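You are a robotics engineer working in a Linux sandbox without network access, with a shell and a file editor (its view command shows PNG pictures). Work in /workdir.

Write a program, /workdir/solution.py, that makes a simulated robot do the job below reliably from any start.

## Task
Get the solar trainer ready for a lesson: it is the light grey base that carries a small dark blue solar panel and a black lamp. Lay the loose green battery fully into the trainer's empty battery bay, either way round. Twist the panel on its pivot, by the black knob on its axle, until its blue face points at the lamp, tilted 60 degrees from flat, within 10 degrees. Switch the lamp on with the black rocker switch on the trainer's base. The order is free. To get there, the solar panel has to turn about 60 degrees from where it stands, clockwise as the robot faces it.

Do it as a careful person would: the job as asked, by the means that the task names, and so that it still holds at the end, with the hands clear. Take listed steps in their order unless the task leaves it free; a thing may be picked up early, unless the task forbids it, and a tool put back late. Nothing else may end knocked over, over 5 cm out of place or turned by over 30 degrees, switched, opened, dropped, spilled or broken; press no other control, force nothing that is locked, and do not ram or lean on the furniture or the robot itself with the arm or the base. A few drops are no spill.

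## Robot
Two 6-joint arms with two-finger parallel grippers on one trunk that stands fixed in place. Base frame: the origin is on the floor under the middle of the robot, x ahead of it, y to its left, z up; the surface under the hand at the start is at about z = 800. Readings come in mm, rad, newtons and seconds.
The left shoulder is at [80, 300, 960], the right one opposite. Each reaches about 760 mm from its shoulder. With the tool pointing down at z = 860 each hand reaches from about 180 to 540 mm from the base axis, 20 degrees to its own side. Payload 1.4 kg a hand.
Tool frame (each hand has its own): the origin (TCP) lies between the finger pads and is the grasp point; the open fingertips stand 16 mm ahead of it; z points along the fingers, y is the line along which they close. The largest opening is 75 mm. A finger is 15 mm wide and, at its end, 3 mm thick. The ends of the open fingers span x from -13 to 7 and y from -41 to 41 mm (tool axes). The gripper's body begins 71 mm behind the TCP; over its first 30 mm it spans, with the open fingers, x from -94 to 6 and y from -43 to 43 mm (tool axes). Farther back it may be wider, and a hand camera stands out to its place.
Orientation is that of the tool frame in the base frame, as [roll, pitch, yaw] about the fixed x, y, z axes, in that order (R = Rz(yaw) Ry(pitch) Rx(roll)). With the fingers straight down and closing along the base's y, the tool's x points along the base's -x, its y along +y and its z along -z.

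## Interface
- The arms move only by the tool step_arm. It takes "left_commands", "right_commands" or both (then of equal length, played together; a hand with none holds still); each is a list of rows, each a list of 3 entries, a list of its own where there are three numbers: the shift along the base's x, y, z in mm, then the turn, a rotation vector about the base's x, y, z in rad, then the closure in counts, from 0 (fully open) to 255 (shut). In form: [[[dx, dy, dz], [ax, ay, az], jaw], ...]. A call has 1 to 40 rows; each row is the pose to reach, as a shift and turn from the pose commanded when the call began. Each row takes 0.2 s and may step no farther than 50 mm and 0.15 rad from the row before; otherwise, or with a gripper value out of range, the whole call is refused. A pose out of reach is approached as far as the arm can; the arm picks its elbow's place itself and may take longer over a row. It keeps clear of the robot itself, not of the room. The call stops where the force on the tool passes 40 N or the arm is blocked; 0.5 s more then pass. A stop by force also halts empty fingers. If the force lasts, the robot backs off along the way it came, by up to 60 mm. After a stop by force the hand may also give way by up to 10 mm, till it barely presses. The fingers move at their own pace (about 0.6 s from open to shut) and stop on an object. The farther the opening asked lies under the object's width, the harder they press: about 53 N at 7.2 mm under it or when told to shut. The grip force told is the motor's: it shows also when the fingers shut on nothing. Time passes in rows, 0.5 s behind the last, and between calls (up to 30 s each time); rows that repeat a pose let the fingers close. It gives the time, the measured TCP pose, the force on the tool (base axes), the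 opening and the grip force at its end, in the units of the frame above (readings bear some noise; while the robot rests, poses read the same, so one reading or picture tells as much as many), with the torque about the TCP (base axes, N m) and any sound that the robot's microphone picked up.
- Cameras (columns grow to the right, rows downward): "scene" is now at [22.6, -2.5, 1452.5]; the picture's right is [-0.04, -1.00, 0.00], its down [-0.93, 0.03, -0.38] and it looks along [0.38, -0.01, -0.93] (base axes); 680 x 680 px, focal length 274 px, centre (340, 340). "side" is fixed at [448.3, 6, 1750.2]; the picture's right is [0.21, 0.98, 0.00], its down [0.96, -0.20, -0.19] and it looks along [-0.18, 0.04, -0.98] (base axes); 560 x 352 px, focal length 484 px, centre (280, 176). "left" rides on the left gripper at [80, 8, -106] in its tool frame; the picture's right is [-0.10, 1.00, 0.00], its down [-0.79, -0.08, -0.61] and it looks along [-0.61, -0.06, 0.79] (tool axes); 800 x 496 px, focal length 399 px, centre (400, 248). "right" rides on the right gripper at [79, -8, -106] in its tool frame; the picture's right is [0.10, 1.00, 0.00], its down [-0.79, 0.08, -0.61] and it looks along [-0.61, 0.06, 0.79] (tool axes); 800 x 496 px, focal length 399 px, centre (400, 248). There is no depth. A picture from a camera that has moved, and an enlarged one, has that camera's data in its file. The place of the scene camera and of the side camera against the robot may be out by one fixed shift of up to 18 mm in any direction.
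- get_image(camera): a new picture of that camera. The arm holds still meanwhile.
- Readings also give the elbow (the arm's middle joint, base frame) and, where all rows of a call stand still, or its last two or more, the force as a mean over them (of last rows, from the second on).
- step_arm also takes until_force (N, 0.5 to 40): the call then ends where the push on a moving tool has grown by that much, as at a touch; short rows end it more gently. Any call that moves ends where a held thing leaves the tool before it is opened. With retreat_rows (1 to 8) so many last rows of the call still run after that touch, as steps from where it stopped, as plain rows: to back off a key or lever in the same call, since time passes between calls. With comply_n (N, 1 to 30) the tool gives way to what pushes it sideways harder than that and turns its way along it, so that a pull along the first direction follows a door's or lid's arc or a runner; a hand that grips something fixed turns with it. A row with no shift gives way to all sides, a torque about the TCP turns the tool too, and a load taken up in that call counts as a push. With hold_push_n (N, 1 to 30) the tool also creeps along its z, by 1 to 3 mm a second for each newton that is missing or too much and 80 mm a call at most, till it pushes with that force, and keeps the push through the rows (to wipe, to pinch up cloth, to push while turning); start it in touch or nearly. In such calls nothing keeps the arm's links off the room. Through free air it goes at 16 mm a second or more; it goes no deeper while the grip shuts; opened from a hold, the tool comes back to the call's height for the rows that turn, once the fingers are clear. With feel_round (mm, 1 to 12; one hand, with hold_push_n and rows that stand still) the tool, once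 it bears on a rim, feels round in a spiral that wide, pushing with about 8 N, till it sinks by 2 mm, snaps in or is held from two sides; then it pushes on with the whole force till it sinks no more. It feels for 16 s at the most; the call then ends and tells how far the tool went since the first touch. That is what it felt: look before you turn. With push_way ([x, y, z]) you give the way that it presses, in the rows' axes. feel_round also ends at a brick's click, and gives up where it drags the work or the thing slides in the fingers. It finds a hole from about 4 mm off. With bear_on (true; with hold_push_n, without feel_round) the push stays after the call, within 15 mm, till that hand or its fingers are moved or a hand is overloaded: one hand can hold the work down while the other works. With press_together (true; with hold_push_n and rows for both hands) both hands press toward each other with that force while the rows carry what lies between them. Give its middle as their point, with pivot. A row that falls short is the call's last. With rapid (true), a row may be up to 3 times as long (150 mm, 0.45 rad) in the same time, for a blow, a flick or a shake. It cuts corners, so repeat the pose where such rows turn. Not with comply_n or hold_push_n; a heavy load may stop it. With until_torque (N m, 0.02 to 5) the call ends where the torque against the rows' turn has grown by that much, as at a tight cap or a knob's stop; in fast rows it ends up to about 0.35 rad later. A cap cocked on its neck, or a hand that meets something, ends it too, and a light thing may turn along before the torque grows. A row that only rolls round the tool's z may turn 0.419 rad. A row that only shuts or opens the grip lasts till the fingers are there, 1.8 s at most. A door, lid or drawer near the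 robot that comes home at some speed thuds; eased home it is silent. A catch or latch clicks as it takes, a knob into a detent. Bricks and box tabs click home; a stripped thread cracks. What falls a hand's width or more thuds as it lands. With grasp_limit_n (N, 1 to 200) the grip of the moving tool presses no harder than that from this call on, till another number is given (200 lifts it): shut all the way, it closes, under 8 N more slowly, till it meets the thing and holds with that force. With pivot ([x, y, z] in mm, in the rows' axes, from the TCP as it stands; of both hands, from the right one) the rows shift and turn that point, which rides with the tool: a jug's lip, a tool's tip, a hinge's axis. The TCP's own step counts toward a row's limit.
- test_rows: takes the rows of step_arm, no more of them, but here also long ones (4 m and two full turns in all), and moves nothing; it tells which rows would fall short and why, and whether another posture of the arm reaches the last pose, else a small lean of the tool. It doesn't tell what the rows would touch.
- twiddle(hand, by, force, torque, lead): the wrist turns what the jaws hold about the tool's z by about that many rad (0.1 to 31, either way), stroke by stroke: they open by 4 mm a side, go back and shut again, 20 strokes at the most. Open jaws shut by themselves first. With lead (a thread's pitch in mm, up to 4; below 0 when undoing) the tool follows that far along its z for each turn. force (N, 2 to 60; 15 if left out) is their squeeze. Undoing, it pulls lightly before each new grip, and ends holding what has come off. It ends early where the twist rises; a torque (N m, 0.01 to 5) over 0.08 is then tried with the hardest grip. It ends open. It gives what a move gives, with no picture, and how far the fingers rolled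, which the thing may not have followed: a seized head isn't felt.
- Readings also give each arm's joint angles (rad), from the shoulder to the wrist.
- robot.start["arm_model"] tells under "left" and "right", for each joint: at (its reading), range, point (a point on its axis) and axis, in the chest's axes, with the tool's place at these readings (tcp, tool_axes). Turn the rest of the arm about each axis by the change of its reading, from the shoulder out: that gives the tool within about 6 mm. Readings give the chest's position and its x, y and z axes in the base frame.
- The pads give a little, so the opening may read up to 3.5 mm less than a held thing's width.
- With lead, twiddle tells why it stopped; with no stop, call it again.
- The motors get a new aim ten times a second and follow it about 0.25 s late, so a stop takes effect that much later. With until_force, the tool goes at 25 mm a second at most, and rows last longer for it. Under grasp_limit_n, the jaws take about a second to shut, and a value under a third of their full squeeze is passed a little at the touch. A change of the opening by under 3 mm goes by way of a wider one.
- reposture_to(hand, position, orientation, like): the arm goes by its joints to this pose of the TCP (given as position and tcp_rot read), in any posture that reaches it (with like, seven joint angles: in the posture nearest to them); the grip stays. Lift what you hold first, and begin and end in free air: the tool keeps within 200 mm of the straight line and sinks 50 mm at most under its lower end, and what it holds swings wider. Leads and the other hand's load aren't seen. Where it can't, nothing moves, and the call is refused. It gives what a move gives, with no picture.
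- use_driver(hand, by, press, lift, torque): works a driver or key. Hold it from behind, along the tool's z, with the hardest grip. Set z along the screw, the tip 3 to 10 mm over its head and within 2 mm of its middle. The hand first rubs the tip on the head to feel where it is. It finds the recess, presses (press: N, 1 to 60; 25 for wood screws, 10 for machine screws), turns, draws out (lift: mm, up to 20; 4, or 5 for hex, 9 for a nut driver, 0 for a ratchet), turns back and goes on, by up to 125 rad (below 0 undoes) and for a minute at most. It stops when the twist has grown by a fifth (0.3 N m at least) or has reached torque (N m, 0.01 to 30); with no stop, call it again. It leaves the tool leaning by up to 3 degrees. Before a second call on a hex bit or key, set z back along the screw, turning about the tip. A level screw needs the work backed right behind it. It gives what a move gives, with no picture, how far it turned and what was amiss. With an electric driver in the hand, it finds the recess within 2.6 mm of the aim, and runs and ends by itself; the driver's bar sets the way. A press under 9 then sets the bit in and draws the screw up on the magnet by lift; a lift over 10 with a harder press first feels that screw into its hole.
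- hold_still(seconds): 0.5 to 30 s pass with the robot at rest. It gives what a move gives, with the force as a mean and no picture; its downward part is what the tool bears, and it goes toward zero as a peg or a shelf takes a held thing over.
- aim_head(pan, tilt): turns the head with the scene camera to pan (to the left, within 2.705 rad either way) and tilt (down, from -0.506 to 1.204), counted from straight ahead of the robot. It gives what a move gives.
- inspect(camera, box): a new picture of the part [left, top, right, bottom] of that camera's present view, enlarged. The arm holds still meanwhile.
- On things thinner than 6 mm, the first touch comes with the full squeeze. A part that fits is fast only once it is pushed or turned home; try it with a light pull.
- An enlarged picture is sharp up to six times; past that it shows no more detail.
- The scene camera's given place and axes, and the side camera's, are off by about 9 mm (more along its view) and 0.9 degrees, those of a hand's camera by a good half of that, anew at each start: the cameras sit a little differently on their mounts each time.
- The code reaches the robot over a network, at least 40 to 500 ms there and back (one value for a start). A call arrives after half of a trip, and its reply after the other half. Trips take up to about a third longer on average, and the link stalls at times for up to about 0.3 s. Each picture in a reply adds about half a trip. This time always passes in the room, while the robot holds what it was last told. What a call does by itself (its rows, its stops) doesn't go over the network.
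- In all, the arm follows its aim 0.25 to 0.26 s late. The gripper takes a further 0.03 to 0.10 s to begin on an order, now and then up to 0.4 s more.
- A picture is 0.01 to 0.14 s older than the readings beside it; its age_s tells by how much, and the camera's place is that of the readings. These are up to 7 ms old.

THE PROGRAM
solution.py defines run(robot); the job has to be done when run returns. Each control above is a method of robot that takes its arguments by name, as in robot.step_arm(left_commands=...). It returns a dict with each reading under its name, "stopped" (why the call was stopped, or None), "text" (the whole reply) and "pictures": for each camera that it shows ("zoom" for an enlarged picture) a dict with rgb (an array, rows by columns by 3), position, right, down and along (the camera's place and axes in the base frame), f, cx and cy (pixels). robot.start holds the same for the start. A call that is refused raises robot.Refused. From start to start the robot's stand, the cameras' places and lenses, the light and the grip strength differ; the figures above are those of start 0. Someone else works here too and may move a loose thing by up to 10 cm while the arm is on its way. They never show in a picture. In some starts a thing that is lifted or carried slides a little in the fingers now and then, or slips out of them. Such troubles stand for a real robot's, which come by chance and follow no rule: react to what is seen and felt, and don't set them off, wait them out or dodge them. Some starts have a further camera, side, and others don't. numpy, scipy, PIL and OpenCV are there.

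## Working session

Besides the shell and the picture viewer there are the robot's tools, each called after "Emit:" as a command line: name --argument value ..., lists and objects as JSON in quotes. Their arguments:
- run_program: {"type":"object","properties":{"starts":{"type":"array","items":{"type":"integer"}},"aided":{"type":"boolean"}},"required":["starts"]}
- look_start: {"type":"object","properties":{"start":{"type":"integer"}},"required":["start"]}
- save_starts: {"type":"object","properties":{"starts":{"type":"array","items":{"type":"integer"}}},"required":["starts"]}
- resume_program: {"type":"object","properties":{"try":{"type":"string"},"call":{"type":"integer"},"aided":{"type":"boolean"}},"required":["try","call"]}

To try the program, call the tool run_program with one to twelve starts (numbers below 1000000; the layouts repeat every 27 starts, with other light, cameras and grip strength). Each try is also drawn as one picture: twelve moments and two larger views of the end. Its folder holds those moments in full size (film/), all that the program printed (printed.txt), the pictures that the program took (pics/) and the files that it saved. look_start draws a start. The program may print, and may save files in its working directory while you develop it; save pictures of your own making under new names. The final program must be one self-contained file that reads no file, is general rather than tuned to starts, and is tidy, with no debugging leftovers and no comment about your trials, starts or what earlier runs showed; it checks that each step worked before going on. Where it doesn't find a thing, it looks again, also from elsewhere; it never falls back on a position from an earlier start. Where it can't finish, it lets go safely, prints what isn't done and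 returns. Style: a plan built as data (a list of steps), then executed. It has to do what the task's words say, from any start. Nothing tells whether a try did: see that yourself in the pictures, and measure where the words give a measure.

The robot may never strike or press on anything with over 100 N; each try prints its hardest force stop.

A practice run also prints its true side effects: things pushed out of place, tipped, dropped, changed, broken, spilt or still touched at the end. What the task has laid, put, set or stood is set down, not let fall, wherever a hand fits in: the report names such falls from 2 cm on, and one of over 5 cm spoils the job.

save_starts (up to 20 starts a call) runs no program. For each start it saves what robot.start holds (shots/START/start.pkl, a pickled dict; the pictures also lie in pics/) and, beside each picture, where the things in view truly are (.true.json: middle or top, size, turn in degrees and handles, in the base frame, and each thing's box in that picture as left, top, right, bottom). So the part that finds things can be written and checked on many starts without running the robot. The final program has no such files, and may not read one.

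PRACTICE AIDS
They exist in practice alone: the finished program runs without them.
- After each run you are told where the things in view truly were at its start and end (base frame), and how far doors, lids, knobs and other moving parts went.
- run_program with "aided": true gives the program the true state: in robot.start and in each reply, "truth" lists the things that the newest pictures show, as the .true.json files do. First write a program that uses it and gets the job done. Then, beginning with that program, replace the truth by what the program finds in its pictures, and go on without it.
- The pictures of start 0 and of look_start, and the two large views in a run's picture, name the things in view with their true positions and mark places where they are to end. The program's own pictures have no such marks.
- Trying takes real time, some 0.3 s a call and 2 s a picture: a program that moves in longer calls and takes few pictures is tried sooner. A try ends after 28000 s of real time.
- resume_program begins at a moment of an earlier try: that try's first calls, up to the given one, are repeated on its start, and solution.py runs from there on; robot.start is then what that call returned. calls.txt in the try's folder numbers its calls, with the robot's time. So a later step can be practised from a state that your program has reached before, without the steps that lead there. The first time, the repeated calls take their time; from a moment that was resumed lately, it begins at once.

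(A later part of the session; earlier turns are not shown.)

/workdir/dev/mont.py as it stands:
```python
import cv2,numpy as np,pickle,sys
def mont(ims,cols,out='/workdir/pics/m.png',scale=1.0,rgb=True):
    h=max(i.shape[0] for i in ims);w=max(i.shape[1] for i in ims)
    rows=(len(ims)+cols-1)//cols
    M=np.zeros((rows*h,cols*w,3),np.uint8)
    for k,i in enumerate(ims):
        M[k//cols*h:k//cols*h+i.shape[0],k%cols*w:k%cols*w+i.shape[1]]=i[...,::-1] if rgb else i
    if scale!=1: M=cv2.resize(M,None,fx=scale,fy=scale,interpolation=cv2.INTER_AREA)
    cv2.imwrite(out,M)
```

```bash
cd /workdir/dev; cat p1_vision.py p2_models.py
```

```text
# ---------------------------------------------------------------- geometry

X_AXIS, Y_AXIS, Z_AXIS = np.eye(3)


def unit(v):
    v = np.asarray(v, float)
    return v / np.maximum(np.linalg.norm(v, axis=-1, keepdims=True), 1e-12)


def turn(rotvec):
    return Rotation.from_rotvec(rotvec).as_matrix()


def about(axis, degrees):
    return turn(np.radians(degrees) * np.asarray(axis, float))


def rotvec_of(matrix):
    return Rotation.from_matrix(matrix).as_rotvec()


class Pose:
    """A rigid placement: calling it maps local points to the outer frame."""

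    def __init__(self, p=(0, 0, 0), R=np.eye(3)):
        self.p, self.R = np.array(p, float), R

    def __call__(self, points):
        return np.asarray(points, float) @ self.R.T + self.p

    def __matmul__(self, other):
        return Pose(self(other.p), self.R @ other.R)

    def inverse(self):
        return Pose(-self.p @ self.R, self.R.T)

    def shifted(self, shift):
        return Pose(self.p + shift, self.R)

    def nudged(self, change, centre=None):
        """Shifted by change[:3] and turned by the rotation vector change[3:] about a centre."""
        centre = self.p if centre is None else centre
        spin = turn(change[3:6])
        return Pose(centre + spin @ (self.p - centre) + change[:3], spin @ self.R)


def box(centre, size):
    return np.array(list(product((-.5, .5), repeat=3))) * size + centre


def rounded_box(centre, size, bevel):
    return np.vstack([box(centre, np.array(size) - 2 * bevel * (1 - axis)) for axis in np.eye(3)])


def cone(a, b, radius_a, radius_b, sides=24):
    a, b = np.array(a, float), np.array(b, float)
    w = unit(b - a)
    u = unit(np.cross(w, Z_AXIS if abs(w[2]) < .9 else X_AXIS))
    angle = np.arange(sides) * 2 * np.pi / sides
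    ring = np.outer(np.cos(angle), u) + np.outer(np.sin(angle), np.cross(w, u))
    return np.vstack([a + radius_a * ring, b + radius_b * ring])


class Solid:
    """A convex body, with points spread along its edges.

    cue names the picture channel in which its outline shows (None: it only hides things).
    joints lists the normals of faces at which it goes on into another body.
    """

    def __init__(self, name, vertices, cue=None, joints=(), spacing=1.5):
        self.name, self.cue = name, cue
        hull = ConvexHull(vertices)
        faces = hull.equations
        self.planes = faces[np.unique(faces.round(4), axis=0, return_index=True)[1]]
        samples = []
        for f, (corners, neighbours) in enumerate(zip(hull.simplices, hull.neighbors)):
            for k, g in enumerate(neighbours):
                if g > f and faces[f, :3] @ faces[g, :3] < .99999:
                    a, b = vertices[np.delete(corners, k)]
                    count = max(1, int(np.linalg.norm(b - a) / spacing))
                    samples += [(a + (b - a) * (i + .5) / count, unit(b - a), faces[f, :3], faces[g, :3])
                                for i in range(count)]
        samples = np.array(samples)
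        self.points, self.tangents, self.normals = samples[:, 0], samples[:, 1], samples[:, 2:]
        self.at_joint = np.zeros(self.normals.shape[:2], bool)
        for normal in joints:
            self.at_joint |= self.normals @ normal > .999

    def outline(self, eye):
        """The indices of the edge points on its outline, and the outward direction at each."""
        facing = (np.einsum('ijk,ik->ij', self.normals, eye - self.points) > 0) & ~self.at_joint
        index = np.flatnonzero(facing[:, 0] != facing[:, 1])
        normals, joint = self.normals[index], self.at_joint[index]
        share = np.where(joint.any(1, keepdims=True), joint, True)
        return index, (normals * share[..., None]).sum(1)

    def entry(self, eye, points, margin):
        """How far along each ray from the eye (1 at its point) this body begins; inf for a miss."""
        slope = (points - eye) @ self.planes[:, :3].T
        t = (margin - self.planes[:, :3] @ eye - self.planes[:, 3]) / np.where(abs(slope) < 1e-9, 1e-9, slope)
        enter = np.where(slope < 0, t, -np.inf).max(1)
        leave = np.where(slope >= 0, t, np.inf).min(1)
        return np.where((enter < leave) & (leave > 0), enter, np.inf)

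    def distance(self, points):
        return (points @ self.planes[:, :3].T + self.planes[:, 3]).max(1)


# ---------------------------------------------------------------- fitting outlines to pictures

class Picture:
    """A picture with its lens, and channels that rise across the outline of each kind of part."""

    def __init__(self, data):
        self.rgb = data['rgb']
        self.f = float(data['f'])
        self.centre = np.array([data['cx'], data['cy']]) - .5
        self.size = np.array(self.rgb.shape[1::-1])
        axes = np.array([data['right'], data['down'], data['along']]).T
        self.told = Pose(data['position'], Rotation.from_matrix(axes).as_matrix())
        r, g, b = cv2.split(cv2.GaussianBlur(self.rgb.astype(np.float32), (0, 0), .8))
        dark = 16 * np.sqrt((r + g + b) / 3 + 10)
        self.cues = {'dark': dark, 'finger': dark, 'face': dark, 'rocker': dark,
                     'grey': 200 * (r - b) / (r + b + 30),
                     'green': 200 * (r - g) / (r + g + 30),
                     'gold': 200 * (b - np.minimum(r, g)) / (g + b + 30)}

    def pixels(self, camera, points):
        local = (points - camera.p) @ camera.R
        return self.centre + self.f * local[..., :2] / np.maximum(local[..., 2:], 1e-3)

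    def on_level(self, camera, pixels, height):
        """Where the rays through these pixels meet the level z = height."""
        flat = (np.asarray(pixels, float) - self.centre) / self.f
        rays = np.concatenate([flat, np.ones_like(flat[..., :1])], -1) @ camera.R.T
        return camera.p + rays * (height - camera.p[2]) / np.minimum(rays[..., 2:], -1e-6)

    def outlines(self, camera, parts, cues):
        """For each part with one of these cues: its number, unhidden outline points and their normals."""
        found = []
        for number, (solid, pose) in enumerate(parts):
            if solid.cue not in cues:
                continue
            index, outward = solid.outline(pose.inverse()(camera.p))
            if solid.cue == 'finger':
                free = ~solid.at_joint[index].any(1)
                index, outward = index[free], outward[free]
            points = pose(solid.points[index])
            spots = self.pixels(camera, points)
            keep = ((points - camera.p) @ camera.R[:, 2] > 20) & (spots > 5).all(1) & (spots < self.size - 6).all(1)
            for other, other_pose in parts:
                if other.name != solid.name and other.name not in RESTS_ON.get(solid.name, ()) and keep.any():
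                    into = other_pose.inverse()
                    depth = other.entry(into(camera.p), into(points), 1.5)
                    keep &= depth > (1e6 if other.cue == solid.cue == 'dark' else 1)
            along = unit(self.pixels(camera, points + .1 * solid.tangents[index] @ pose.R.T) - spots)
            normals = along[:, ::-1] * [1, -1]
            side = ((self.pixels(camera, points + .1 * outward @ pose.R.T) - spots) * normals).sum(1)
            if keep.any():
                found.append((number, solid.points[index[keep]], (normals * np.sign(side)[:, None])[keep]))
        return found

    def edges(self, cue, spots, normals, reach, width):
        """The offset and contrast of the best rising edge along each normal; lines thinner than width don't count."""
        half = int(round(2 * max(width, 2)))
        steps = np.arange(-2 * int(reach) - half, 2 * int(reach) + half + 1) / 2
        profile = 0
        for aside in (-1.2, 0, 1.2):
            grid = (spots + aside * normals[:, ::-1] * [1, -1])[:, None] + steps[None, :, None] * normals[:, None]
            profile = profile + cv2.remap(self.cues[cue], grid.astype(np.float32), None, cv2.INTER_LINEAR,
                                          borderMode=cv2.BORDER_REPLICATE) / 3
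        inner = np.arange(half, len(steps) - half)
        before, here, after = (profile[:, inner + k + 1] - profile[:, inner + k - 1] for k in (-1, 0, 1))
        contrast = np.minimum(profile[:, inner + half] - profile[:, inner - half], 6 * here)
        contrast = np.where((here >= before) & (here > after), contrast, 0)
        best = np.arange(len(spots)), (contrast * np.exp(-.5 * (steps[inner] / reach) ** 2)).argmax(1)
        bend = np.minimum(before[best] - 2 * here[best] + after[best], -1e-6)
        return steps[inner][best[1]] + np.clip(.25 * (before[best] - after[best]) / bend, -.5, .5), contrast[best]

    def best_shifts(self, camera, parts, cues, reach, count):
        """The shifts in the picture, in pixels, at which the outlines match best."""
        step = max(1.5, reach / 20)
        line = np.arange(-reach, reach + step / 2, step)
        shifts = np.stack(np.meshgrid(line, line), -1).reshape(-1, 2)
        score, slopes = np.zeros(len(shifts), np.float32), {}
        for number, points, normals in self.outlines(camera, parts, cues):
            solid, pose = parts[number]
            if solid.cue not in slopes:
                blurred = cv2.GaussianBlur(self.cues[solid.cue], (0, 0), step)
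                slopes[solid.cue] = np.stack(np.gradient(blurred)[::-1], -1) * step
            spots = np.rint(self.pixels(camera, pose(points[::2]))[:, None] + shifts).astype(int).clip(0, self.size - 1)
            rise = (slopes[solid.cue][spots[..., 1], spots[..., 0]] * normals[::2, None]).sum(2)
            score += rise.clip(-10, 20).sum(0)
        grid = score.reshape(len(line), -1)
        peaks = np.flatnonzero(grid == cv2.dilate(grid, np.ones((3, 3))))
        return shifts[peaks[np.argsort(-score[peaks])[:count]]]


Fit = namedtuple('Fit', 'values share count')


def match_outlines(picture, scene, values, spread, cues, reach):
    """One row for each outline point: offset of its edge, trust, noise, agreement, and slopes by the values."""
    camera, parts = scene(values)
    seen = picture.outlines(camera, parts, cues)
    if not seen:
        return np.zeros((0, 4 + len(values)))

    def place(v):
        eye, moved = scene(v)
        points = np.vstack([moved[number][1](local) for number, local, _ in seen])
        return picture.pixels(eye, points), picture.f / np.linalg.norm(points - eye.p, axis=1)

    spots, per_mm = place(values)
    normals = np.vstack([n for _, _, n in seen])
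    owner = np.concatenate([[number] * len(local) for number, local, _ in seen])
    offset, contrast, trust = np.zeros((3, len(spots)))
    reach *= max(1, np.median(per_mm) / 3)
    for number, _, _ in seen:
        own, cue = owner == number, parts[number][0].cue
        offset[own], contrast[own] = picture.edges(cue, spots[own], normals[own], reach, per_mm[own].mean())
        trust[own] = np.clip((contrast[own] - 10) / 20, 0, 1) * (.06 if cue == 'grey' else .2)
    noise = np.maximum(.5, .25 * per_mm)
    agree = (abs(offset) < 2.5 * noise) & (contrast > 15)
    slopes = [((place(values + step)[0] - spots) * normals).sum(1) / step.sum() for step in np.diag(spread * 1e-3)]
    return np.column_stack([offset, trust, np.maximum(noise, reach / 4), agree, *slopes])


def fit_outlines(views, start, spread, cues, reaches=(12, 8, 5, 3, 2, 2)):
    """Adjusts a scene's values until its outlines lie on the edges of the pictures.

    Each view is a picture and a function from the values to (camera, parts). The values are
    expected near zero, each within its spread. The result also tells the share and the count
    of the outline points that lie on an edge.
    """
    values, spread = np.array(start, float), np.array(spread, float)
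    for reach in reaches:
        rows = np.vstack([match_outlines(picture, scene, values, spread, cues, reach) for picture, scene in views])
        if not len(rows):
            return Fit(values, 0., 0)
        (offset, trust, noise, agree), slopes = rows[:, :4].T, rows[:, 4:]
        change = np.zeros(len(values))
        for _ in range(5):
            weight = trust / (noise * (1 + ((offset - slopes @ change) / noise) ** 2 / 2)) ** 2
            change = np.linalg.solve(slopes.T @ (slopes * weight[:, None]) + np.diag(spread ** -2),
                                     slopes.T @ (weight * offset) - values / spread ** 2)
        values = values + change
    return Fit(values, float(agree.mean()), int(agree.sum()))


def best_fit(fits):
    return max(fits, key=lambda fit: fit.count * fit.share)


# ---------------------------------------------------------------- shapes (mm)
# The trainer's frame has its origin on the bench under the middle of the base, z up,
# x along the panel's axle toward the knob, and y from the lamp toward the panel.

BASE_SIZE = np.array([160.5, 300.5, 30.])
BAY = np.array([-35., -43., 37.])        # the middle of a cell that lies fully in the empty bay
BAY_RIM = 35.4
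AXLE = np.array([-15., 60., 82.])
KNOB = np.array([51., 60., 82.])
KNOB_RADIUS = 11.5
DISPLAY = np.array([45., -40., 30.2])
ROCKER = np.array([39., -110., 34.])
ROCKER_TILT = 7.                         # degrees either way; on, its end toward +x is down
CELL_RADIUS, CELL_LENGTH = 7., 50.

FIXED_PARTS = [(solid, Pose()) for solid in (
    Solid('base', rounded_box([0, 0, 17.15], [*BASE_SIZE[:2], 25.7], 3.5), 'grey', spacing=4),
    Solid('bay', rounded_box([-35, -43, 32.7], [61.7, 25, 5.4], .6), 'dark'),
    Solid('full bay', rounded_box([-35, -75, 32.7], [61.7, 25, 5.4], .6), 'dark'),
    Solid('other cell', cone([-61, -76, 37], [-9, -76, 37], 7.5, 7.5, 12)),
    Solid('display', box(DISPLAY, [22.5, 64.4, .4]), 'dark', spacing=2),
    Solid('bezel', box([39, -110, 30.2], [30.6, 21, .4]), 'dark'),
    Solid('post', box([-67, 60, 59], [4, 12, 58])),
    Solid('post', box([37, 60, 59], [4, 12, 58])),
    Solid('knob', cone([42.7, 60, 82], [59.2, 60, 82], KNOB_RADIUS, KNOB_RADIUS), 'dark'),
    Solid('pole', cone([0, -122, 30], [0, -122, 160], 6, 6, 12)),
    Solid('shade', cone([0, -135, 179.6], [0, -86.2, 150.3], 13.6, 29.7), 'dark', spacing=4))]
PANEL_FRAME = Solid('frame', box([0, 0, 0], [98, 90, 5]))
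PANEL_FACE = Solid('face', box([0, 0, 3], [89.6, 81.6, .2]), 'face', spacing=2)
ROCKER_BODY = Solid('rocker', rounded_box([0, 0, 0], [25, 14.6, 7], 1.2), 'rocker')
RESTS_ON = {'face': ('frame',), 'bay': ('base',), 'full bay': ('base',), 'display': ('base',),
            'bezel': ('base',), 'rocker': ('base', 'bezel'), 'cell': ('base', 'bay')}
TRAINER_CUES = ('dark', 'grey', 'face')

# A cell's frame has its x along the axis, from the gold end to the green end.
CELL_GREEN = Solid('cell', np.vstack([cone([-13.5, 0, 0], [23.2, 0, 0], 7, 7), cone([23.3, 0, 0], [24.2, 0, 0], 6.9, 6)]),
                   'green', joints=[-X_AXIS], spacing=1)
CELL_GOLD = Solid('cell', np.vstack([cone([-23, 0, 0], [-13.5, 0, 0], 7, 7), cone([-24, 0, 0], [-23.1, 0, 0], 6, 6.9)]),
                  'gold', joints=[X_AXIS], spacing=1)
GREEN_MIDDLE = 5.3
CELL_CUES = ('green', 'gold')


def trainer_parts(panel, rocker=-ROCKER_TILT):
    hinge = Pose(AXLE, about(X_AXIS, panel))
    return FIXED_PARTS + [(PANEL_FRAME, hinge), (PANEL_FACE, hinge), (ROCKER_BODY, Pose(ROCKER, about(Y_AXIS, rocker)))]


def cell_parts(pose):
    return [(CELL_GREEN, pose), (CELL_GOLD, pose)]


def finger_solids(side):
    """One finger in tool axes, with its pad at y = 0."""
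    def section(z, back, front, thick, thick_behind=2):
        return [[x, side * y, z] for x, y in ((back, 0), (front, 0), (front, thick), (back, thick_behind))]
    name, waist = f'finger {side}', section(-12.6, -28.1, 6.4, 6.6)
    return [Solid(name, np.array(section(16, -7.2, 3.8, 2) + section(14.2, -8.6, 6, 2.1) + waist),
                  'finger', joints=[-Z_AXIS], spacing=1),
            Solid(name, np.array(waist + section(-52.8, -54.8, 8.1, 21.4)), 'finger', joints=[Z_AXIS, -Z_AXIS], spacing=2.5),
            Solid(name, np.array(section(-42, -66, -3, 22, 22) + section(-71, -85, -6, 27, 27)), spacing=6)]


FINGERS = [(side, solid) for side in (1, -1) for solid in finger_solids(side)]
HAND_BODY = [Solid('hand', vertices, spacing=6) for vertices in (
    box([-42, 0, -71], [86, 96, 28]), box([-82, 0, -92], [26, 32, 24]), cone([-44, 0, -80], [-44, 0, -195], 30, 30, 12))]
CAMERA_MOUNT = [Solid('hand', vertices, spacing=6) for vertices in (
    box([35, 0, -116], [100, 20, 10]), box([88, 0, -116], [30, 36, 30]))]
WRIST = np.array([-44., 0., -167.])
FINGERTIPS = np.array([-1., 0., 12.])
FINGER_END = np.array([[x, y, z] for x, z in ((-7.2, 16), (3.8, 16), (6, 14.2)) for y in (-2, 2)])
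FINGERS_DOWN = np.diag([-1., 1., -1.])


def hand_parts(tool, width):
    return ([(solid, tool.shifted(tool.R[:, 1] * side * width / 2)) for side, solid in FINGERS]
            + [(solid, tool) for solid in HAND_BODY])


def attitude(yaw, pitch, roll):
    """Fingers down, then pitched ahead, rolled about x and yawed, in degrees."""
    return about(Z_AXIS, yaw) @ about(X_AXIS, roll) @ about(Y_AXIS, -pitch) @ FINGERS_DOWN


def tool_pose(point, R, tool_point):
    """The tool's pose in which one of its points lies at the given point."""
    return Pose(point - R @ tool_point, R)


def backed_off(pose, distance):
    return pose.shifted(-distance * pose.R[:, 2])
```

```bash
cd /workdir/dev; cat dbg.py fault.py sm.py mk.sh t9.py; ls /workdir /workdir/dev; ls /workdir/runs 2>/dev/null | tail
```

```text
# ---- development only
import pickle, time, traceback
np.set_printoptions(precision=1, suppress=True, linewidth=200)
DBG = dict(n=0, shots=[], t=0, truth={}, world=None)
LOG = []
def say(*a): LOG.append(' '.join(str(x) for x in ('[%d %.0fs]' % (DBG['n'], DBG['t']), *a)))
def _wrap(cls, name, after):
    f = getattr(cls, name)
    def g(self, *a, **k):
        r = f(self, *a, **k); after(self, r, *a, **k); return r
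    g.__name__ = name
    setattr(cls, name, g)
def _overlay(tag, pic, camera, parts, cues):
    im = pic.rgb.copy()
    for k, P, n in pic.outlines(camera, parts, cues):
        for u in pic.pixels(camera, parts[k][1](P)): cv2.circle(im, (int(round(u[0])), int(round(u[1]))), 0 if 'green' not in cues else 1, (255, 0, 255), -1)
    cv2.putText(im, '%d %s' % (DBG['n'], tag), (5, 20), 0, .6, (0, 255, 255), 2)
    cv2.imwrite('ov_%03d_%s.jpg' % (DBG['n'], tag), im[..., ::-1], [1, 90])
    DBG['shots'].append(dict(n=DBG['n'], tag=tag, cam=(camera.p, camera.R), f=pic.f, centre=pic.centre))
KNOWN = ('time', 'stopped', 'text', 'pictures', 'truth', 'chest position', 'chest axes', 'head pan, tilt')
def _call(self, r, control, **k):
    DBG['n'] += 1; DBG['t'] = r.get('time') or DBG['t']; DBG['world'] = self
    for t in r.get('truth') or []: DBG['truth'][t['name']] = t
    if r.get('stopped'): say('STOP', r['stopped'])
    for key in r:
        if key not in KNOWN and not key.startswith(('left_', 'right_', 'taken')) and 'joints allow' not in key and 'times;' not in key: say('  !!', key, str(r[key])[:200])
    if control == 'step_arm':
        side = 'left' if 'left_commands' in k else 'right'; a = self.arms[side]
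        row = k[side + '_commands'][-1]
        aim = DBG.setdefault(side, None) or Pose(self.robot.start[side + '_position'], Rotation.from_euler('xyz', self.robot.start[side + '_tcp_rot']).as_matrix())
        aim = DBG[side] = a.read_pose if r.get('stopped') else aim.nudged(np.r_[row[0], row[1]])
        e = joint_turns(a.chain.forward(a.angles)[2], change_between(a.read_pose, aim))
        dq = (a.angles - DBG.get(side + 'q', a.angles)) * 1e3; DBG[side + 'q'] = a.angles
        I = lambda v: ' '.join('%d' % round(x) for x in v)
        if VERBOSE: say('  ', side[0], len(k[side + '_commands']), np.array(row[0]), 'tip', a.tool(FINGERTIPS), 'F', I(a.reading('ft_force')), 'w', a.width, *(['| dq', I(dq), '| e', I(e * 1e3), '| lag', I(a.lag * 1e3)] if JOINTS else []))
_wrap(World, 'call', _call)
def _loc(self, r, picture, guess, spread, search, hand=(), panel_spread=.01):
    cam, fit = r
    say('cam %.2f/%d' % (fit.share, fit.count), fit.values[:3], np.degrees(fit.values[3:6]), 'panel %.1f' % (self.panel + fit.values[6]))
    _overlay('cam', picture, cam, trainer_parts(self.panel + fit.values[6], self.rocker) + [(s, cam @ p) for s, p in hand], TRAINER_CUES + ('rocker',))
_wrap(World, 'locate_camera', _loc)
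def _true_cell():
    T = DBG['truth']
    if 'green cell' in T and 'solar trainer' in T: return 'true', np.array(T['green cell']['centre']) - [*T['solar trainer']['centre'][:2], 800], T['green cell']['yaw'], T['green cell']['tilt']
    return ()
def _cell(self, r, s, guess, spread, *a, **k):
    cell, fit = r; x = cell.R[:, 0]
    say('cell %.2f/%d' % (fit.share, fit.count), cell.p, 'yaw %.1f tilt %.1f' % (np.degrees(np.arctan2(x[1], x[0])), np.degrees(np.arcsin(x[2]))), *_true_cell())
    _overlay('cell0', s.picture, s.camera, cell_parts(cell) + self.parts + s.hiding, CELL_CUES)
_wrap(World, 'fit_cell', _cell)
_wrap(World, 'find_trainer', lambda self, r: say('trainer', self.trainer.p, np.degrees(rotvec_of(self.trainer.R))))
_wrap(World, 'measure_panel', lambda self, r: say('panel %.1f' % r, DBG['truth'].get('solar panel', {}).get('now')))
_wrap(World, 'calibrate', lambda self, r, arm: say('mount', arm.side, arm.mount and arm.mount.p))
_wrap(Arm, 'grip', lambda self, r, *a, **k: say('grip', a, self.width, self.reading('gripper_force'), 'tip', self.tool([0, 0, 12])))
VERBOSE, JOINTS = True, False
_print = print
def print(*a): _print(*a); say('>>>', *a)
for _n in ('twist_panel', 'lay_cell', 'press_switch', 'set_cell_down', 'push_cell_home', 'seek_cell', 'clear_hands', 'put_cell_in_bay'):
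    def _mk(f):
        def g(self, *a, **k): say('==', f.__name__); return f(self, *a, **k)
        g.__name__ = f.__name__; return g
    setattr(Job, _n, _mk(getattr(Job, _n)))
def _disp(self, r):
    cv2.imwrite('disp_%03d.png' % DBG['n'], np.clip(r, 0, 255).astype(np.uint8))
    ref = DBG.setdefault('disp', r); say('display likeness %.3f' % cv2.matchTemplate(r, ref[4:-4, 4:-4], cv2.TM_CCOEFF_NORMED).max())
_wrap(World, 'display_face', _disp)
_settle = Arm.settle
def settle(self, target, *a, **k):
    _settle(self, target, *a, **k); say('settled, off', self.tool(FINGERTIPS) - target(FINGERTIPS), np.degrees(change_between(target, self.tool)[3:]))
Arm.settle = settle
_run = run
def run(robot):
    try: _run(robot)
    except Exception: say(traceback.format_exc()); _print(traceback.format_exc()[-300:])
    finally:
        pickle.dump(DBG['shots'], open('shots.pkl', 'wb'))
        open('log.txt', 'w').write('\n'.join(LOG) + '\n')

# ---- forced faults (development only)
FAULT = dict(n=0, relay=0)
def _layout(job):
    c = DBG['truth']['solar trainer']['centre']; return 0 if c[0] < 475 else 1 if c[1] > 155 else 2
_grip = Job.cell_grip
def cell_grip(self, arm, cell):
    s, g = _grip(self, arm, cell)
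    if _layout(self) == 0 and arm.side == 'left' and not FAULT['relay']: FAULT['relay'] = 1; s = -20
    say('grip score', arm.side, round(s, 1)); return s, g
Job.cell_grip = cell_grip
_put = Job.put_cell_in_bay
def put_cell_in_bay(self, arm):
    FAULT['n'] += 1
    if FAULT['n'] > 1: return _put(self, arm)
    lay = _layout(self)
    arm.travel(self.bay_pose(arm, -95, 10)); self.world.look(arm, afresh=True); self.see_held_cell(arm)
    arm.settle(self.bay_pose(arm, -90, 14))
    along, aside, h = [(-12, 32, 6), (-9, 0, 1), (7, 0, 7)][lay]
    for height in (14, h):
        arm.settle(self.bay_pose(arm, along, height).shifted([0, aside, 0])); self.world.look(arm); self.see_held_cell(arm)
    arm.grip(20); arm.held = None
Job.put_cell_in_bay = put_cell_in_bay
import sys,glob,re
for d in sorted(glob.glob(f'/workdir/runs/{sys.argv[1]}*')):
    L=open(d+'/log.txt').read().split('\n'); print('#####',d.split('/')[-1])
    cams=[(float(m.group(1)),int(m.group(2))) for l in L for m in [re.search(r'cam ([\d.]+)/(\d+)',l)] if m]
    print('cam min share %.2f min count %d'%(min(c[0] for c in cams),min(c[1] for c in cams)), 'cells', ' '.join(m.group(1) for l in L for m in [re.search(r'cell ([\d.]+/\d+)',l)] if m))
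    F=max((sum(int(x)**2 for x in m.groups())**.5,l[:10]) for l in L for m in [re.search(r' F (-?\d+) (-?\d+) (-?\d+)',l)] if m); print('maxF %.0f'%F[0],F[1], 'disp',[l.split()[-1] for l in L if 'likeness' in l])
    for l in L:
        if re.search(r'>>>|STOP|!!|Traceback|Error',l) and 'Done' not in l and 'heard click' not in l: print(l[:200])
#!/bin/bash
cd /workdir/dev; cat p0_head.py p1_vision.py p2_models.py p3_arm.py p4_world.py p5_job.py "$@" > ../solution.py; cd ..; python -c "import solution" && rm -rf __pycache__
import sys; sys.argv=['',0]
exec(open('t8.py').read().split("if len(sys.argv)>2")[0])
w.sounds=type('S',(list,),dict(clear=lambda s:0))(['click'])
for p,yaw in (((457.1,147.6),.6),((450,130),0),((430,110),-2),((520,110),2),((480,200),0),((520,200),-2),((500,180),0),((500,130),0)):
  for panel in (0,68):
    w.trainer=Pose([*p,800],about(Z_AXIS,yaw)); w.panel=panel; reset()
    try:
        j.look_out(L,40); g=j.knob_grip(L); h=backed_off(g,50).shifted(10*Z_AXIS)
        print(p,eul(g.R),end=' ')
        L.travel(h); L.move(backed_off(g,30)); put(L,g.nudged([0,0,0,np.radians(60-panel),0,0],KNOB)); w.panel=60; j.go_to_rest(L); OUT.append('|')
        if not panel: j.press_switch(); j.go_to_rest(R_)
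        print(*OUT)
    except Trouble as e: print(e)
/workdir:
dev
pics
runs
shots
solution.py
start0
summ.py

/workdir/dev:
ba.py
ba2.py
ba3.py
cams.pkl
cellfit.py
clear.py
clear2.py
dbg.py
exp1.py
exp2.py
exp3.py
fault.py
fing.py
fing2.py
fit.py
hand.py
handview.py
kin.py
mk.sh
mont.py
mv.py
offl.py
old_job.py
old_job2.py
old_world2.py
p0_head.py
p1_vision.py
p2_models.py
p3_arm.py
p4_world.py
p5_job.py
play.py
reach.py
rep.py
show.py
sm.py
t1.py
t10.py
t11.py
t2.py
t3.py
t4.py
t5.py
t6.py
t7.py
t8.py
t9.py
tools.py
010_start3
011_start4
011_start5
011_start6
011_start7
011_start8
011_start9
012_start10
012_start11
012_start12
```

```bash
cd /workdir/dev; cat t8.py; sed -n 1,200p ../runs/012_start12/log.txt | grep -n -A60 'twist_panel' | head -90; ls ../runs/012_start12 ../runs/012_start12/film; cat show.py
```

```text
exec(open('offl.py').read().split("if __name__")[0])
import sys,time
def eul(R):
    M=R@FINGERS_DOWN; a=Rotation.from_matrix(M).as_euler('ZXY',True); return np.array([a[0],-a[2],a[1]]).round()
tp=trainer_parts
n=int(sys.argv[1])
BAL=Solid('bal',box([200,-468,158],[300,220,316]))
r=Fake(n); j=Job(r); w=j.world; w.trainer=Pose([*r.T['solar trainer']['centre'][:2],800]); w.panel=60
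print('layout',w.trainer.p, r.T.get('lab balance side door',{}).get('centre'))
def put(a,pose):
    T=w.trainer@pose; q=a.chain.solve(T,a.angles)[0]; full=np.zeros(7); full[a.chain.joints]=q
    w.readings.update({a.side+'_position':T.p,a.side+'_tcp_rot':Rotation.from_matrix(T.R).as_euler('xyz'),a.side+'_joint angles':full,a.side+'_width':13 if a.held else 75*(1-a.jaw/255)})
OUT=[]
def move(self,*ts,**k):
    global trainer_parts
    path=poses_along([self.tool,*ts]); rm,sl=self.survey(path,13 if self.held else 75*(1-self.jaw/255))
    trainer_parts=lambda p,r=0:[(BAL,Pose([0,0,500]))]
    w.trainer=w.trainer.shifted([0,0,-500]); pts=self.survey([p.shifted([0,0,500]) for p in path],0)[0]; w.trainer=w.trainer.shifted([0,0,500])
    trainer_parts=tp
    OUT.append('%.0f/%.0f/%.0f'%(rm,np.degrees(sl),min(pts,99)))
    for p in path[::3]+[ts[-1]]: put(self,p)
Arm.move=move
Arm.settle=lambda s,t,*a,**k:s.move(t)
Arm.grip=lambda s,wd,force=None:(s.aim_jaws(wd),put(s,s.tool))
World.look=lambda *a,**k:None
World.spot_cell=lambda *a:None
Job.see_held_cell=lambda *a:None
L,R_=j.left,j.right
st=dict(w.readings)
def reset():
    w.readings.update(st)
    for a in(L,R_): a.held=None; put(a,j.rest_pose(a))
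    OUT.clear()
reset()
if len(sys.argv)>2:
    j.attempt(j.seek_cell); print('seek',OUT); reset()
    for x,t in((-39,7),(-30,-7)):
        j.attempt(j.push_cell_home,L,Pose([x,-43,40],about(Y_AXIS,t))); j.go_to_rest(L); print('push',OUT); reset()
    w.sounds=type('S',(list,),dict(clear=lambda s:0))(['click']); j.press_switch(); j.go_to_rest(R_); print('press',OUT); reset()
    cases=[(-115,-260,7,0),(-135,-165,7,0),(-135,-100,7,30),(-120,-40,7,0),(-100,-40,7,0),(-100,-60,7,90),(-60,-10,37,0),(-40,10,37,20),(-50,-110,37,0),(10,-30,37,60),(-180,-120,7,70)]
else: cases=[(-115+d*np.cos(a),-260+d*np.sin(a),7,h) for d in(95,) for a in np.arange(8)*np.pi/4 for h in (0,35,-35,90)]
for x,y,z,h in cases:
    c=Pose([x,y,z],about(Z_AXIS,h)); reset()
    (s,g),(s2,g2)=j.cell_grip(L,c),j.cell_grip(R_,c)
    a,g=(R_,g2) if s<min(0,s2) else (L,g)
    try:
        if max(s,s2)<-25: raise Trouble('reach')
        a.travel(g.shifted(40*Z_AXIS),28); put(a,g.shifted(18*Z_AXIS)); a.held=g.inverse()@c; a.jaw=255; put(a,a.tool); OUT.append('|')
        j.set_cell_down(a) if a is R_ else j.put_cell_in_bay(a)
        OUT.append('|'); j.go_to_rest(a)
    except Trouble as e: OUT.append(str(e))
    print('%.0f %.0f %d'%(x,y,h),'L%.0f R%.0f'%(s,s2),a.side[0],eul(g.R),*OUT)
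../runs/012_start12:
calls.txt
disp_009.png
disp_159.png
disp_186.png
disp_192.png
film
film.png
log.txt
ov_007_cam.jpg
ov_008_cam.jpg
ov_010_cam.jpg
ov_012_cam.jpg
ov_014_cam.jpg
ov_018_cam.jpg
ov_022_cam.jpg
ov_025_cam.jpg
ov_027_cam.jpg
ov_029_cam.jpg
ov_033_cam.jpg
ov_035_cam.jpg
ov_037_cam.jpg
ov_041_cam.jpg
ov_045_cam.jpg
ov_048_cam.jpg
ov_050_cam.jpg
ov_054_cam.jpg
ov_055_cam.jpg
ov_057_cell0.jpg
ov_059_cam.jpg
ov_061_cam.jpg
ov_062_cell0.jpg
ov_064_cell0.jpg
ov_067_cell0.jpg
ov_071_cell0.jpg
ov_073_cam.jpg
ov_074_cell0.jpg
ov_080_cam.jpg
ov_082_cell0.jpg
ov_084_cam.jpg
ov_085_cell0.jpg
ov_088_cell0.jpg
ov_090_cell0.jpg
ov_094_cell0.jpg
ov_096_cam.jpg
ov_097_cell0.jpg
ov_102_cam.jpg
ov_103_cell0.jpg
ov_107_cam.jpg
ov_108_cell0.jpg
ov_112_cam.jpg
ov_114_cell0.jpg
ov_116_cam.jpg
ov_117_cell0.jpg
ov_120_cell0.jpg
ov_123_cell0.jpg
ov_128_cell0.jpg
ov_130_cam.jpg
ov_131_cell0.jpg
ov_133_cam.jpg
ov_134_cell0.jpg
ov_138_cam.jpg
ov_139_cell0.jpg
ov_142_cam.jpg
ov_143_cell0.jpg
ov_146_cam.jpg
ov_147_cell0.jpg
ov_150_cam.jpg
ov_151_cell0.jpg
ov_155_cam.jpg
ov_157_cell0.jpg
ov_158_cam.jpg
ov_161_cam.jpg
ov_163_cam.jpg
ov_167_cam.jpg
ov_171_cam.jpg
ov_175_cam.jpg
ov_185_cam.jpg
ov_187_cam.jpg
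ov_188_cam.jpg
ov_190_cell0.jpg
ov_191_cam.jpg
pics
printed.txt
shots.pkl
solution.py

../runs/012_start12/film:
00_0s.png
01_24s.png
02_42s.png
03_75s.png
04_102s.png
05_123s.png
06_147s.png
07_178s.png
08_214s.png
09_266s.png
10_299s.png
11_345s.png
import sys,glob,cv2
from mont import mont
# show.py cols scale run:pattern ...
cols=int(sys.argv[1]);sc=float(sys.argv[2]);ims=[]
for a in sys.argv[3:]:
    run,pats=a.split(':')
    for pat in pats.split(','):
        sel=None
        if '@' in pat: pat,sel=pat.split('@')
        fs=sorted(glob.glob(f'/workdir/runs/*{run}/{pat}'))
        if sel: fs=fs[-int(sel):]
        for f in fs:
            if f.endswith(('png','jpg')):
                im=cv2.imread(f)
                if im.shape[0]>500: im=cv2.resize(im,None,fx=496/im.shape[0],fy=496/im.shape[0],interpolation=cv2.INTER_AREA)
                cv2.putText(im,f.split('/runs/')[1],(5,im.shape[0]-8),0,.55,(255,255,0),2); ims.append(im)
mont(ims,cols,scale=sc,rgb=False)
```

```bash
cd /workdir/dev; sed -n 1,110p ../runs/012_start12/log.txt | cut -c1-150
```

```text
[1 3s]    l 13 [-127.7   59.2   80.6] tip [274.9 360.6 154.1] F 3 0 2 w 75.0
[1 3s] settled, off [0.8 0.6 0.4] [ 0.3 -0.1  0.2]
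[2 3s] mount left [  88.2   14.5 -110.9]
[3 7s]    r 12 [-58.4 -80.   65.6] tip [ 256.2 -382.   139.7] F 2 0 0 w 74.9
[3 7s] settled, off [ 2.1 -2.   1. ] [-0.5 -0.2  0.1]
[4 7s] mount right [  78.2   -8.9 -101.7]
[7 10s] cam 0.94/763 [ 4.  10.6 -3. ] [ 0.3  0.6 -1.7] panel 0.0
[7 10s] trainer [447.9 141.7 800. ] [ 0.   0.  -0.3]
[8 10s] cam 0.94/763 [ 0.  -0.1 -0. ] [0. 0. 0.] panel 0.0
[9 10s] display likeness 1.000
[9 10s] == clear_hands
[10 10s] cam 0.94/765 [-0. -0.  0.] [ 0. -0.  0.] panel 0.0
[10 10s] panel 0.2 0.0
[11 17s]    l 12 [ 68.1 -88.3  -5.2] tip [-109.5  129.1  147.3] F -4 0 -1 w 39.8
[12 17s] cam 0.93/393 [-3.9 14.4  2.5] [-1.2  0.9  0.9] panel 0.2
[13 24s]    l 25 [163.7 -42.  -30. ] tip [ 51.6  93.4 126.4] F -7 -2 -1 w 39.8
[14 24s] cam 0.93/244 [ 1.8 -0.2  0.6] [-0.1  0.3 -0.4] panel 0.2
[15 27s]    l 9 [  2.2 -15.3 -25.8] tip [ 57.2  80.2 104.1] F 0 1 1 w 39.8
[16 28s]    l 4 [-3.1  2.2 -2.1] tip [53.5 79.6 97.8] F 2 1 0 w 39.8
[17 30s]    l 4 [-0.4  0.1  1.2] tip [52.2 79.7 99.3] F -3 1 0 w 39.8
[17 30s] settled, off [-1.1 -0.3 -0.8] [-0.1  0.5  0.1]
[18 30s] cam 0.89/212 [-0.1  1.6  0.1] [0.1 0.  0.3] panel 0.2
[19 33s]    l 7 [  1.6 -15.1 -16. ] tip [53.8 68.8 86.6] F 1 1 1 w 39.8
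[20 35s]    l 4 [ 2.  -0.4  2.7] tip [55.2 67.5 87.7] F -4 -1 0 w 39.8
[21 36s]    l 4 [1.3 2.6 3.4] tip [56.7 68.9 85.8] F 3 1 0 w 39.8
[21 36s] settled, off [ 0.9  0.6 -3.7] [0.1 0.1 0.3]
[22 36s] cam 0.88/186 [ 0.5 -0.4 -0.4] [ 0.1  0.  -0.3] panel 0.2
[23 39s]    l 6 [  0.4 -12.5 -11.4] tip [58.2 56.9 80.6] F 0 1 1 w 39.8
[23 39s] settled, off [ 0.3 -1.2  0.4] [-0.1 -0.   0. ]
[24 42s]    l 4 [0. 0. 0.] tip [57.8 56.4 79.5] F -1 0 0 w 23.0
[24 42s] grip (0,) 23.0 28.5 tip [56.9 56.3 79.4]
[25 42s] cam 0.84/152 [0.  1.2 0.1] [-0.  -0.   0.1] panel 0.2
[26 46s]    l 17 [-0.  -5.   2.9] tip [58.9 60.6 80.3] F -5 1 0 w 22.9
[27 46s] cam 0.98/380 [-1.8 -1.5 -1.5] [ 0.2 -0.2  0.3] panel 39.0
[28 50s]    l 11 [-0.  -3.2 -0. ] tip [58.  61.6 80.5] F -6 3 0 w 22.9
[29 50s] cam 0.99/293 [-0.2 -0.6 -1.7] [-0.  -0.1  0. ] panel 59.7
[30 53s]    l 4 [0. 0. 0.] tip [58.2 61.8 79.5] F 0 -1 0 w 40.2
[30 53s] grip (40.0,) 40.2 0.1 tip [57.2 61.8 79.4]
[30 53s] == clear_hands
[31 57s]    l 12 [-21.6 -29.3  48.3] tip [ 35.5  32.7 115.4] F 0 2 -2 w 40.2
[32 62s]    l 22 [-209.1  191.1   39.8] tip [-175.   216.2  159.8] F -1 -1 -2 w 40.2
[33 62s] cam 0.78/633 [-0.4 -0.5 -0.2] [ 0. -0.  0.] panel 59.7
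[33 62s] panel 66.1 66.0
[34 66s]    l 12 [ 68.9 -86.4 -11. ] tip [-107.5  129.9  150.9] F -4 2 -1 w 40.2
[35 66s] cam 0.64/350 [-2.6 -6.3  8.3] [1.  0.3 0.7] panel 66.1
[36 75s]    l 23 [159.7 -70.7 -18.9] tip [ 49.3  54.5 141.3] F -8 1 -2 w 40.2
[37 75s] cam 0.98/393 [ 1.3  4.4 -6.5] [-1.  -0.3 -0.9] panel 66.1
[38 78s]    l 7 [  2.7   3.6 -20.5] tip [ 54.5  60.  114. ] F 2 -1 2 w 40.2
[39 80s]    l 4 [-1.6 -2.5 -5. ] tip [ 52.8  59.8 105.7] F 3 0 1 w 40.2
[40 82s]    l 4 [-0.8 -0.4  2.9] tip [ 53.5  59.6 109.8] F -2 1 1 w 40.2
[40 82s] settled, off [0.2 0.6 0.8] [0.1 0.1 0.2]
[41 82s] cam 0.97/381 [ 0.1  1.1 -0.3] [0.  0.  0.1] panel 66.1
[42 84s]    l 7 [  2.6  -1.2 -22.8] tip [56.5 60.1 91.3] F 2 0 1 w 40.2
[43 86s]    l 4 [-0.4  0.5  1.9] tip [55.3 60.4 89.5] F -7 2 -1 w 40.2
[44 88s]    l 4 [ 1.3 -0.6  3.6] tip [55.8 60.5 89.8] F 0 0 -1 w 40.2
[44 88s] settled, off [ 0.   0.9 -3.4] [0.2 0.4 0.2]
[45 88s] cam 0.95/364 [0.2 0.1 0.3] [-0.1  0.1 -0.1] panel 66.1
[46 90s]    l 5 [  2.5   2.  -10.8] tip [58.4 60.5 80.3] F 0 0 0 w 40.2
[46 90s] settled, off [0.5 0.4 1. ] [-0.1 -0.2  0.2]
[47 92s]    l 4 [0. 0. 0.] tip [58.6 61.  78.3] F -7 2 0 w 23.5
[47 92s] grip (0,) 23.5 28.7 tip [57.6 61.1 78.2]
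[48 92s] cam 0.92/316 [ 0.1 -0.5 -0.4] [-0. -0. -0.] panel 66.1
[49 95s]    l 6 [ 0.   0.8 -0. ] tip [58.7 60.1 77.9] F 6 -2 1 w 23.5
[50 95s] cam 0.92/347 [ 0.1 -0.   0.3] [ 0.1  0.1 -0. ] panel 60.1
[51 98s]    l 4 [0. 0. 0.] tip [58.5 59.6 77.4] F 0 0 2 w 39.5
[51 98s] grip (40.0,) 39.5 0.2 tip [57.5 59.6 77.2]
[51 98s] == clear_hands
[52 102s]    l 15 [-12.    5.   78.9] tip [ 47.9  64.6 154.7] F -1 0 -2 w 39.5
[53 107s]    l 20 [-223.2  153.3   -1.4] tip [-175.5  218.6  158.2] F 2 1 1 w 39.5
[54 107s] cam 0.97/788 [-0.3  0.7  0.6] [-0.  0. -0.] panel 60.1
[54 107s] panel 60.2 60.2
[55 107s] cam 0.96/784 [ 0.1 -0.2 -0.1] [0. 0. 0.] panel 60.2
[57 107s] cell 0.63/89 [-105.3 -260.3    7. ] yaw 179.0 tilt 0.1 true [-115. -260.    7.] -90.0 90
[57 107s] cell 0.92/130 [-115.4 -260.3    7. ] yaw -0.3 tilt 0.5 true [-115. -260.    7.] -90.0 90
[57 107s] grip score left -20
[57 107s] grip score right 10.0
[58 115s]    r 20 [ 76.6 283.4   0. ] tip [-117.4 -239.6  138.9] F -3 -2 -2 w 28.1
[59 115s] cam 0.89/413 [-0.6  6.2  8.8] [-1.7  3.9 -2.9] panel 60.2
[60 120s]    r 13 [  3.  -18.7 -96.2] tip [-114.9 -259.4   44.3] F 3 1 1 w 28.1
[61 120s] cam 0.90/245 [ 0.2 -4.1 -9.2] [ 1.  -0.1  0.8] panel 60.2
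[62 120s] cell 0.93/128 [-118.  -262.     7.8] yaw 0.0 tilt -0.1 true [-115. -260.    7.] -90.0 90
[63 123s]    r 5 [ -3.   -1.3 -10.5] tip [-116.8 -262.1   25.4] F 2 2 0 w 28.1
[63 123s] settled, off [ 0.8 -0.1  0.4] [-0.7 -0.7 -0.3]
[64 123s] cell 0.92/125 [-117.5 -262.8    8. ] yaw -0.1 tilt -0.1 true [-115. -260.    7.] -90.0 90
[65 126s]    r 6 [ -1.4  -1.9 -15.4] tip [-118.6 -262.9   13.9] F -1 -1 1 w 28.1
[66 128s]    r 4 [3.  0.3 1.5] tip [-117.5 -263.2   13.6] F -2 -2 1 w 28.1
[66 128s] settled, off [-0.5 -0.4 -0.5] [ 0.2 -0.  -0.4]
[67 128s] cell 0.76/104 [-117.1 -263.8    7.4] yaw -0.1 tilt -0.2 true [-115. -260.    7.] -90.0 90
[68 130s]    r 5 [-1.3 -1.8 -9.5] tip [-115.7 -263.3    7.5] F -1 0 3 w 28.1
[68 130s] settled, off [0.9 0.5 1. ] [0.2 0.  0.1]
[69 132s]    r 4 [0. 0. 0.] tip [-115.5 -262.9    7.4] F -2 -1 5 w 12.8
[69 132s] grip (0,) 12.8 27.1 tip [-116.4 -262.9    7. ]
[70 135s]    r 8 [ 2.4  2.5 25.8] tip [-117.2 -264.2   22.8] F 1 0 -2 w 12.8
[70 135s] settled, off [-1.7 -1.3 -4.7] [-0.6  0.6  0.2]
[71 135s] cell 0.81/57 [-118.9 -264.2   22.2] yaw 0.2 tilt -0.7 true [-117. -261.   22.] -90.0 89
[71 135s] == set_cell_down
[72 139s]    r 15 [-15.7  99.3   9.7] tip [-132.7 -162.1   39.1] F 1 1 0 w 12.8
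[73 139s] cam 0.87/391 [ 5.1  0.4 -1.8] [-1.  -0.6 -0.3] panel 60.2
[74 139s] cell 0.83/58 [-128.4 -163.5   37.8] yaw -0.2 tilt 1.3 true [-127. -164.   38.] -90.0 91
[75 145s]    r 8 [ -9.5   0.3 -25. ] tip [-133.5 -163.5   16.9] F 1 0 1 w 12.8
[75 145s] settled, off [-0.1  1.4  1.3] [ 0.  -0.2  0.2]
[76 147s]    r 5 [ 1.  -2.3 -9.2] tip [-132.7 -165.     7.2] F 0 1 2 w 12.8
[76 147s] settled, off [ 0.7 -0.1 -0.4] [ 0.1 -0.2 -0. ]
[77 149s]    r 4 [0. 0. 0.] tip [-132.7 -165.1    7. ] F 0 0 2 w 27.8
[77 149s] grip (28.0,) 27.8 0.0 tip [-133.5 -165.1    6.6]
[77 149s] == clear_hands
[78 152s]    r 9 [-18.2   0.   35.6] tip [-154.3 -168.8   33.6] F 1 0 -3 w 27.8
[79 158s]    r 24 [ -36.6 -353.7  106. ] tip [-189.6 -520.2  142.4] F -2 1 -3 w 27.8
[80 158s] cam 0.97/787 [ 0. -0. -0.] [0. 0. 0.] panel 60.2
[82 158s] cell 0.69/98 [-124.  -164.7    7. ] yaw 179.9 tilt 0.1 true [-134. -164.    7.] -90.0 90
```

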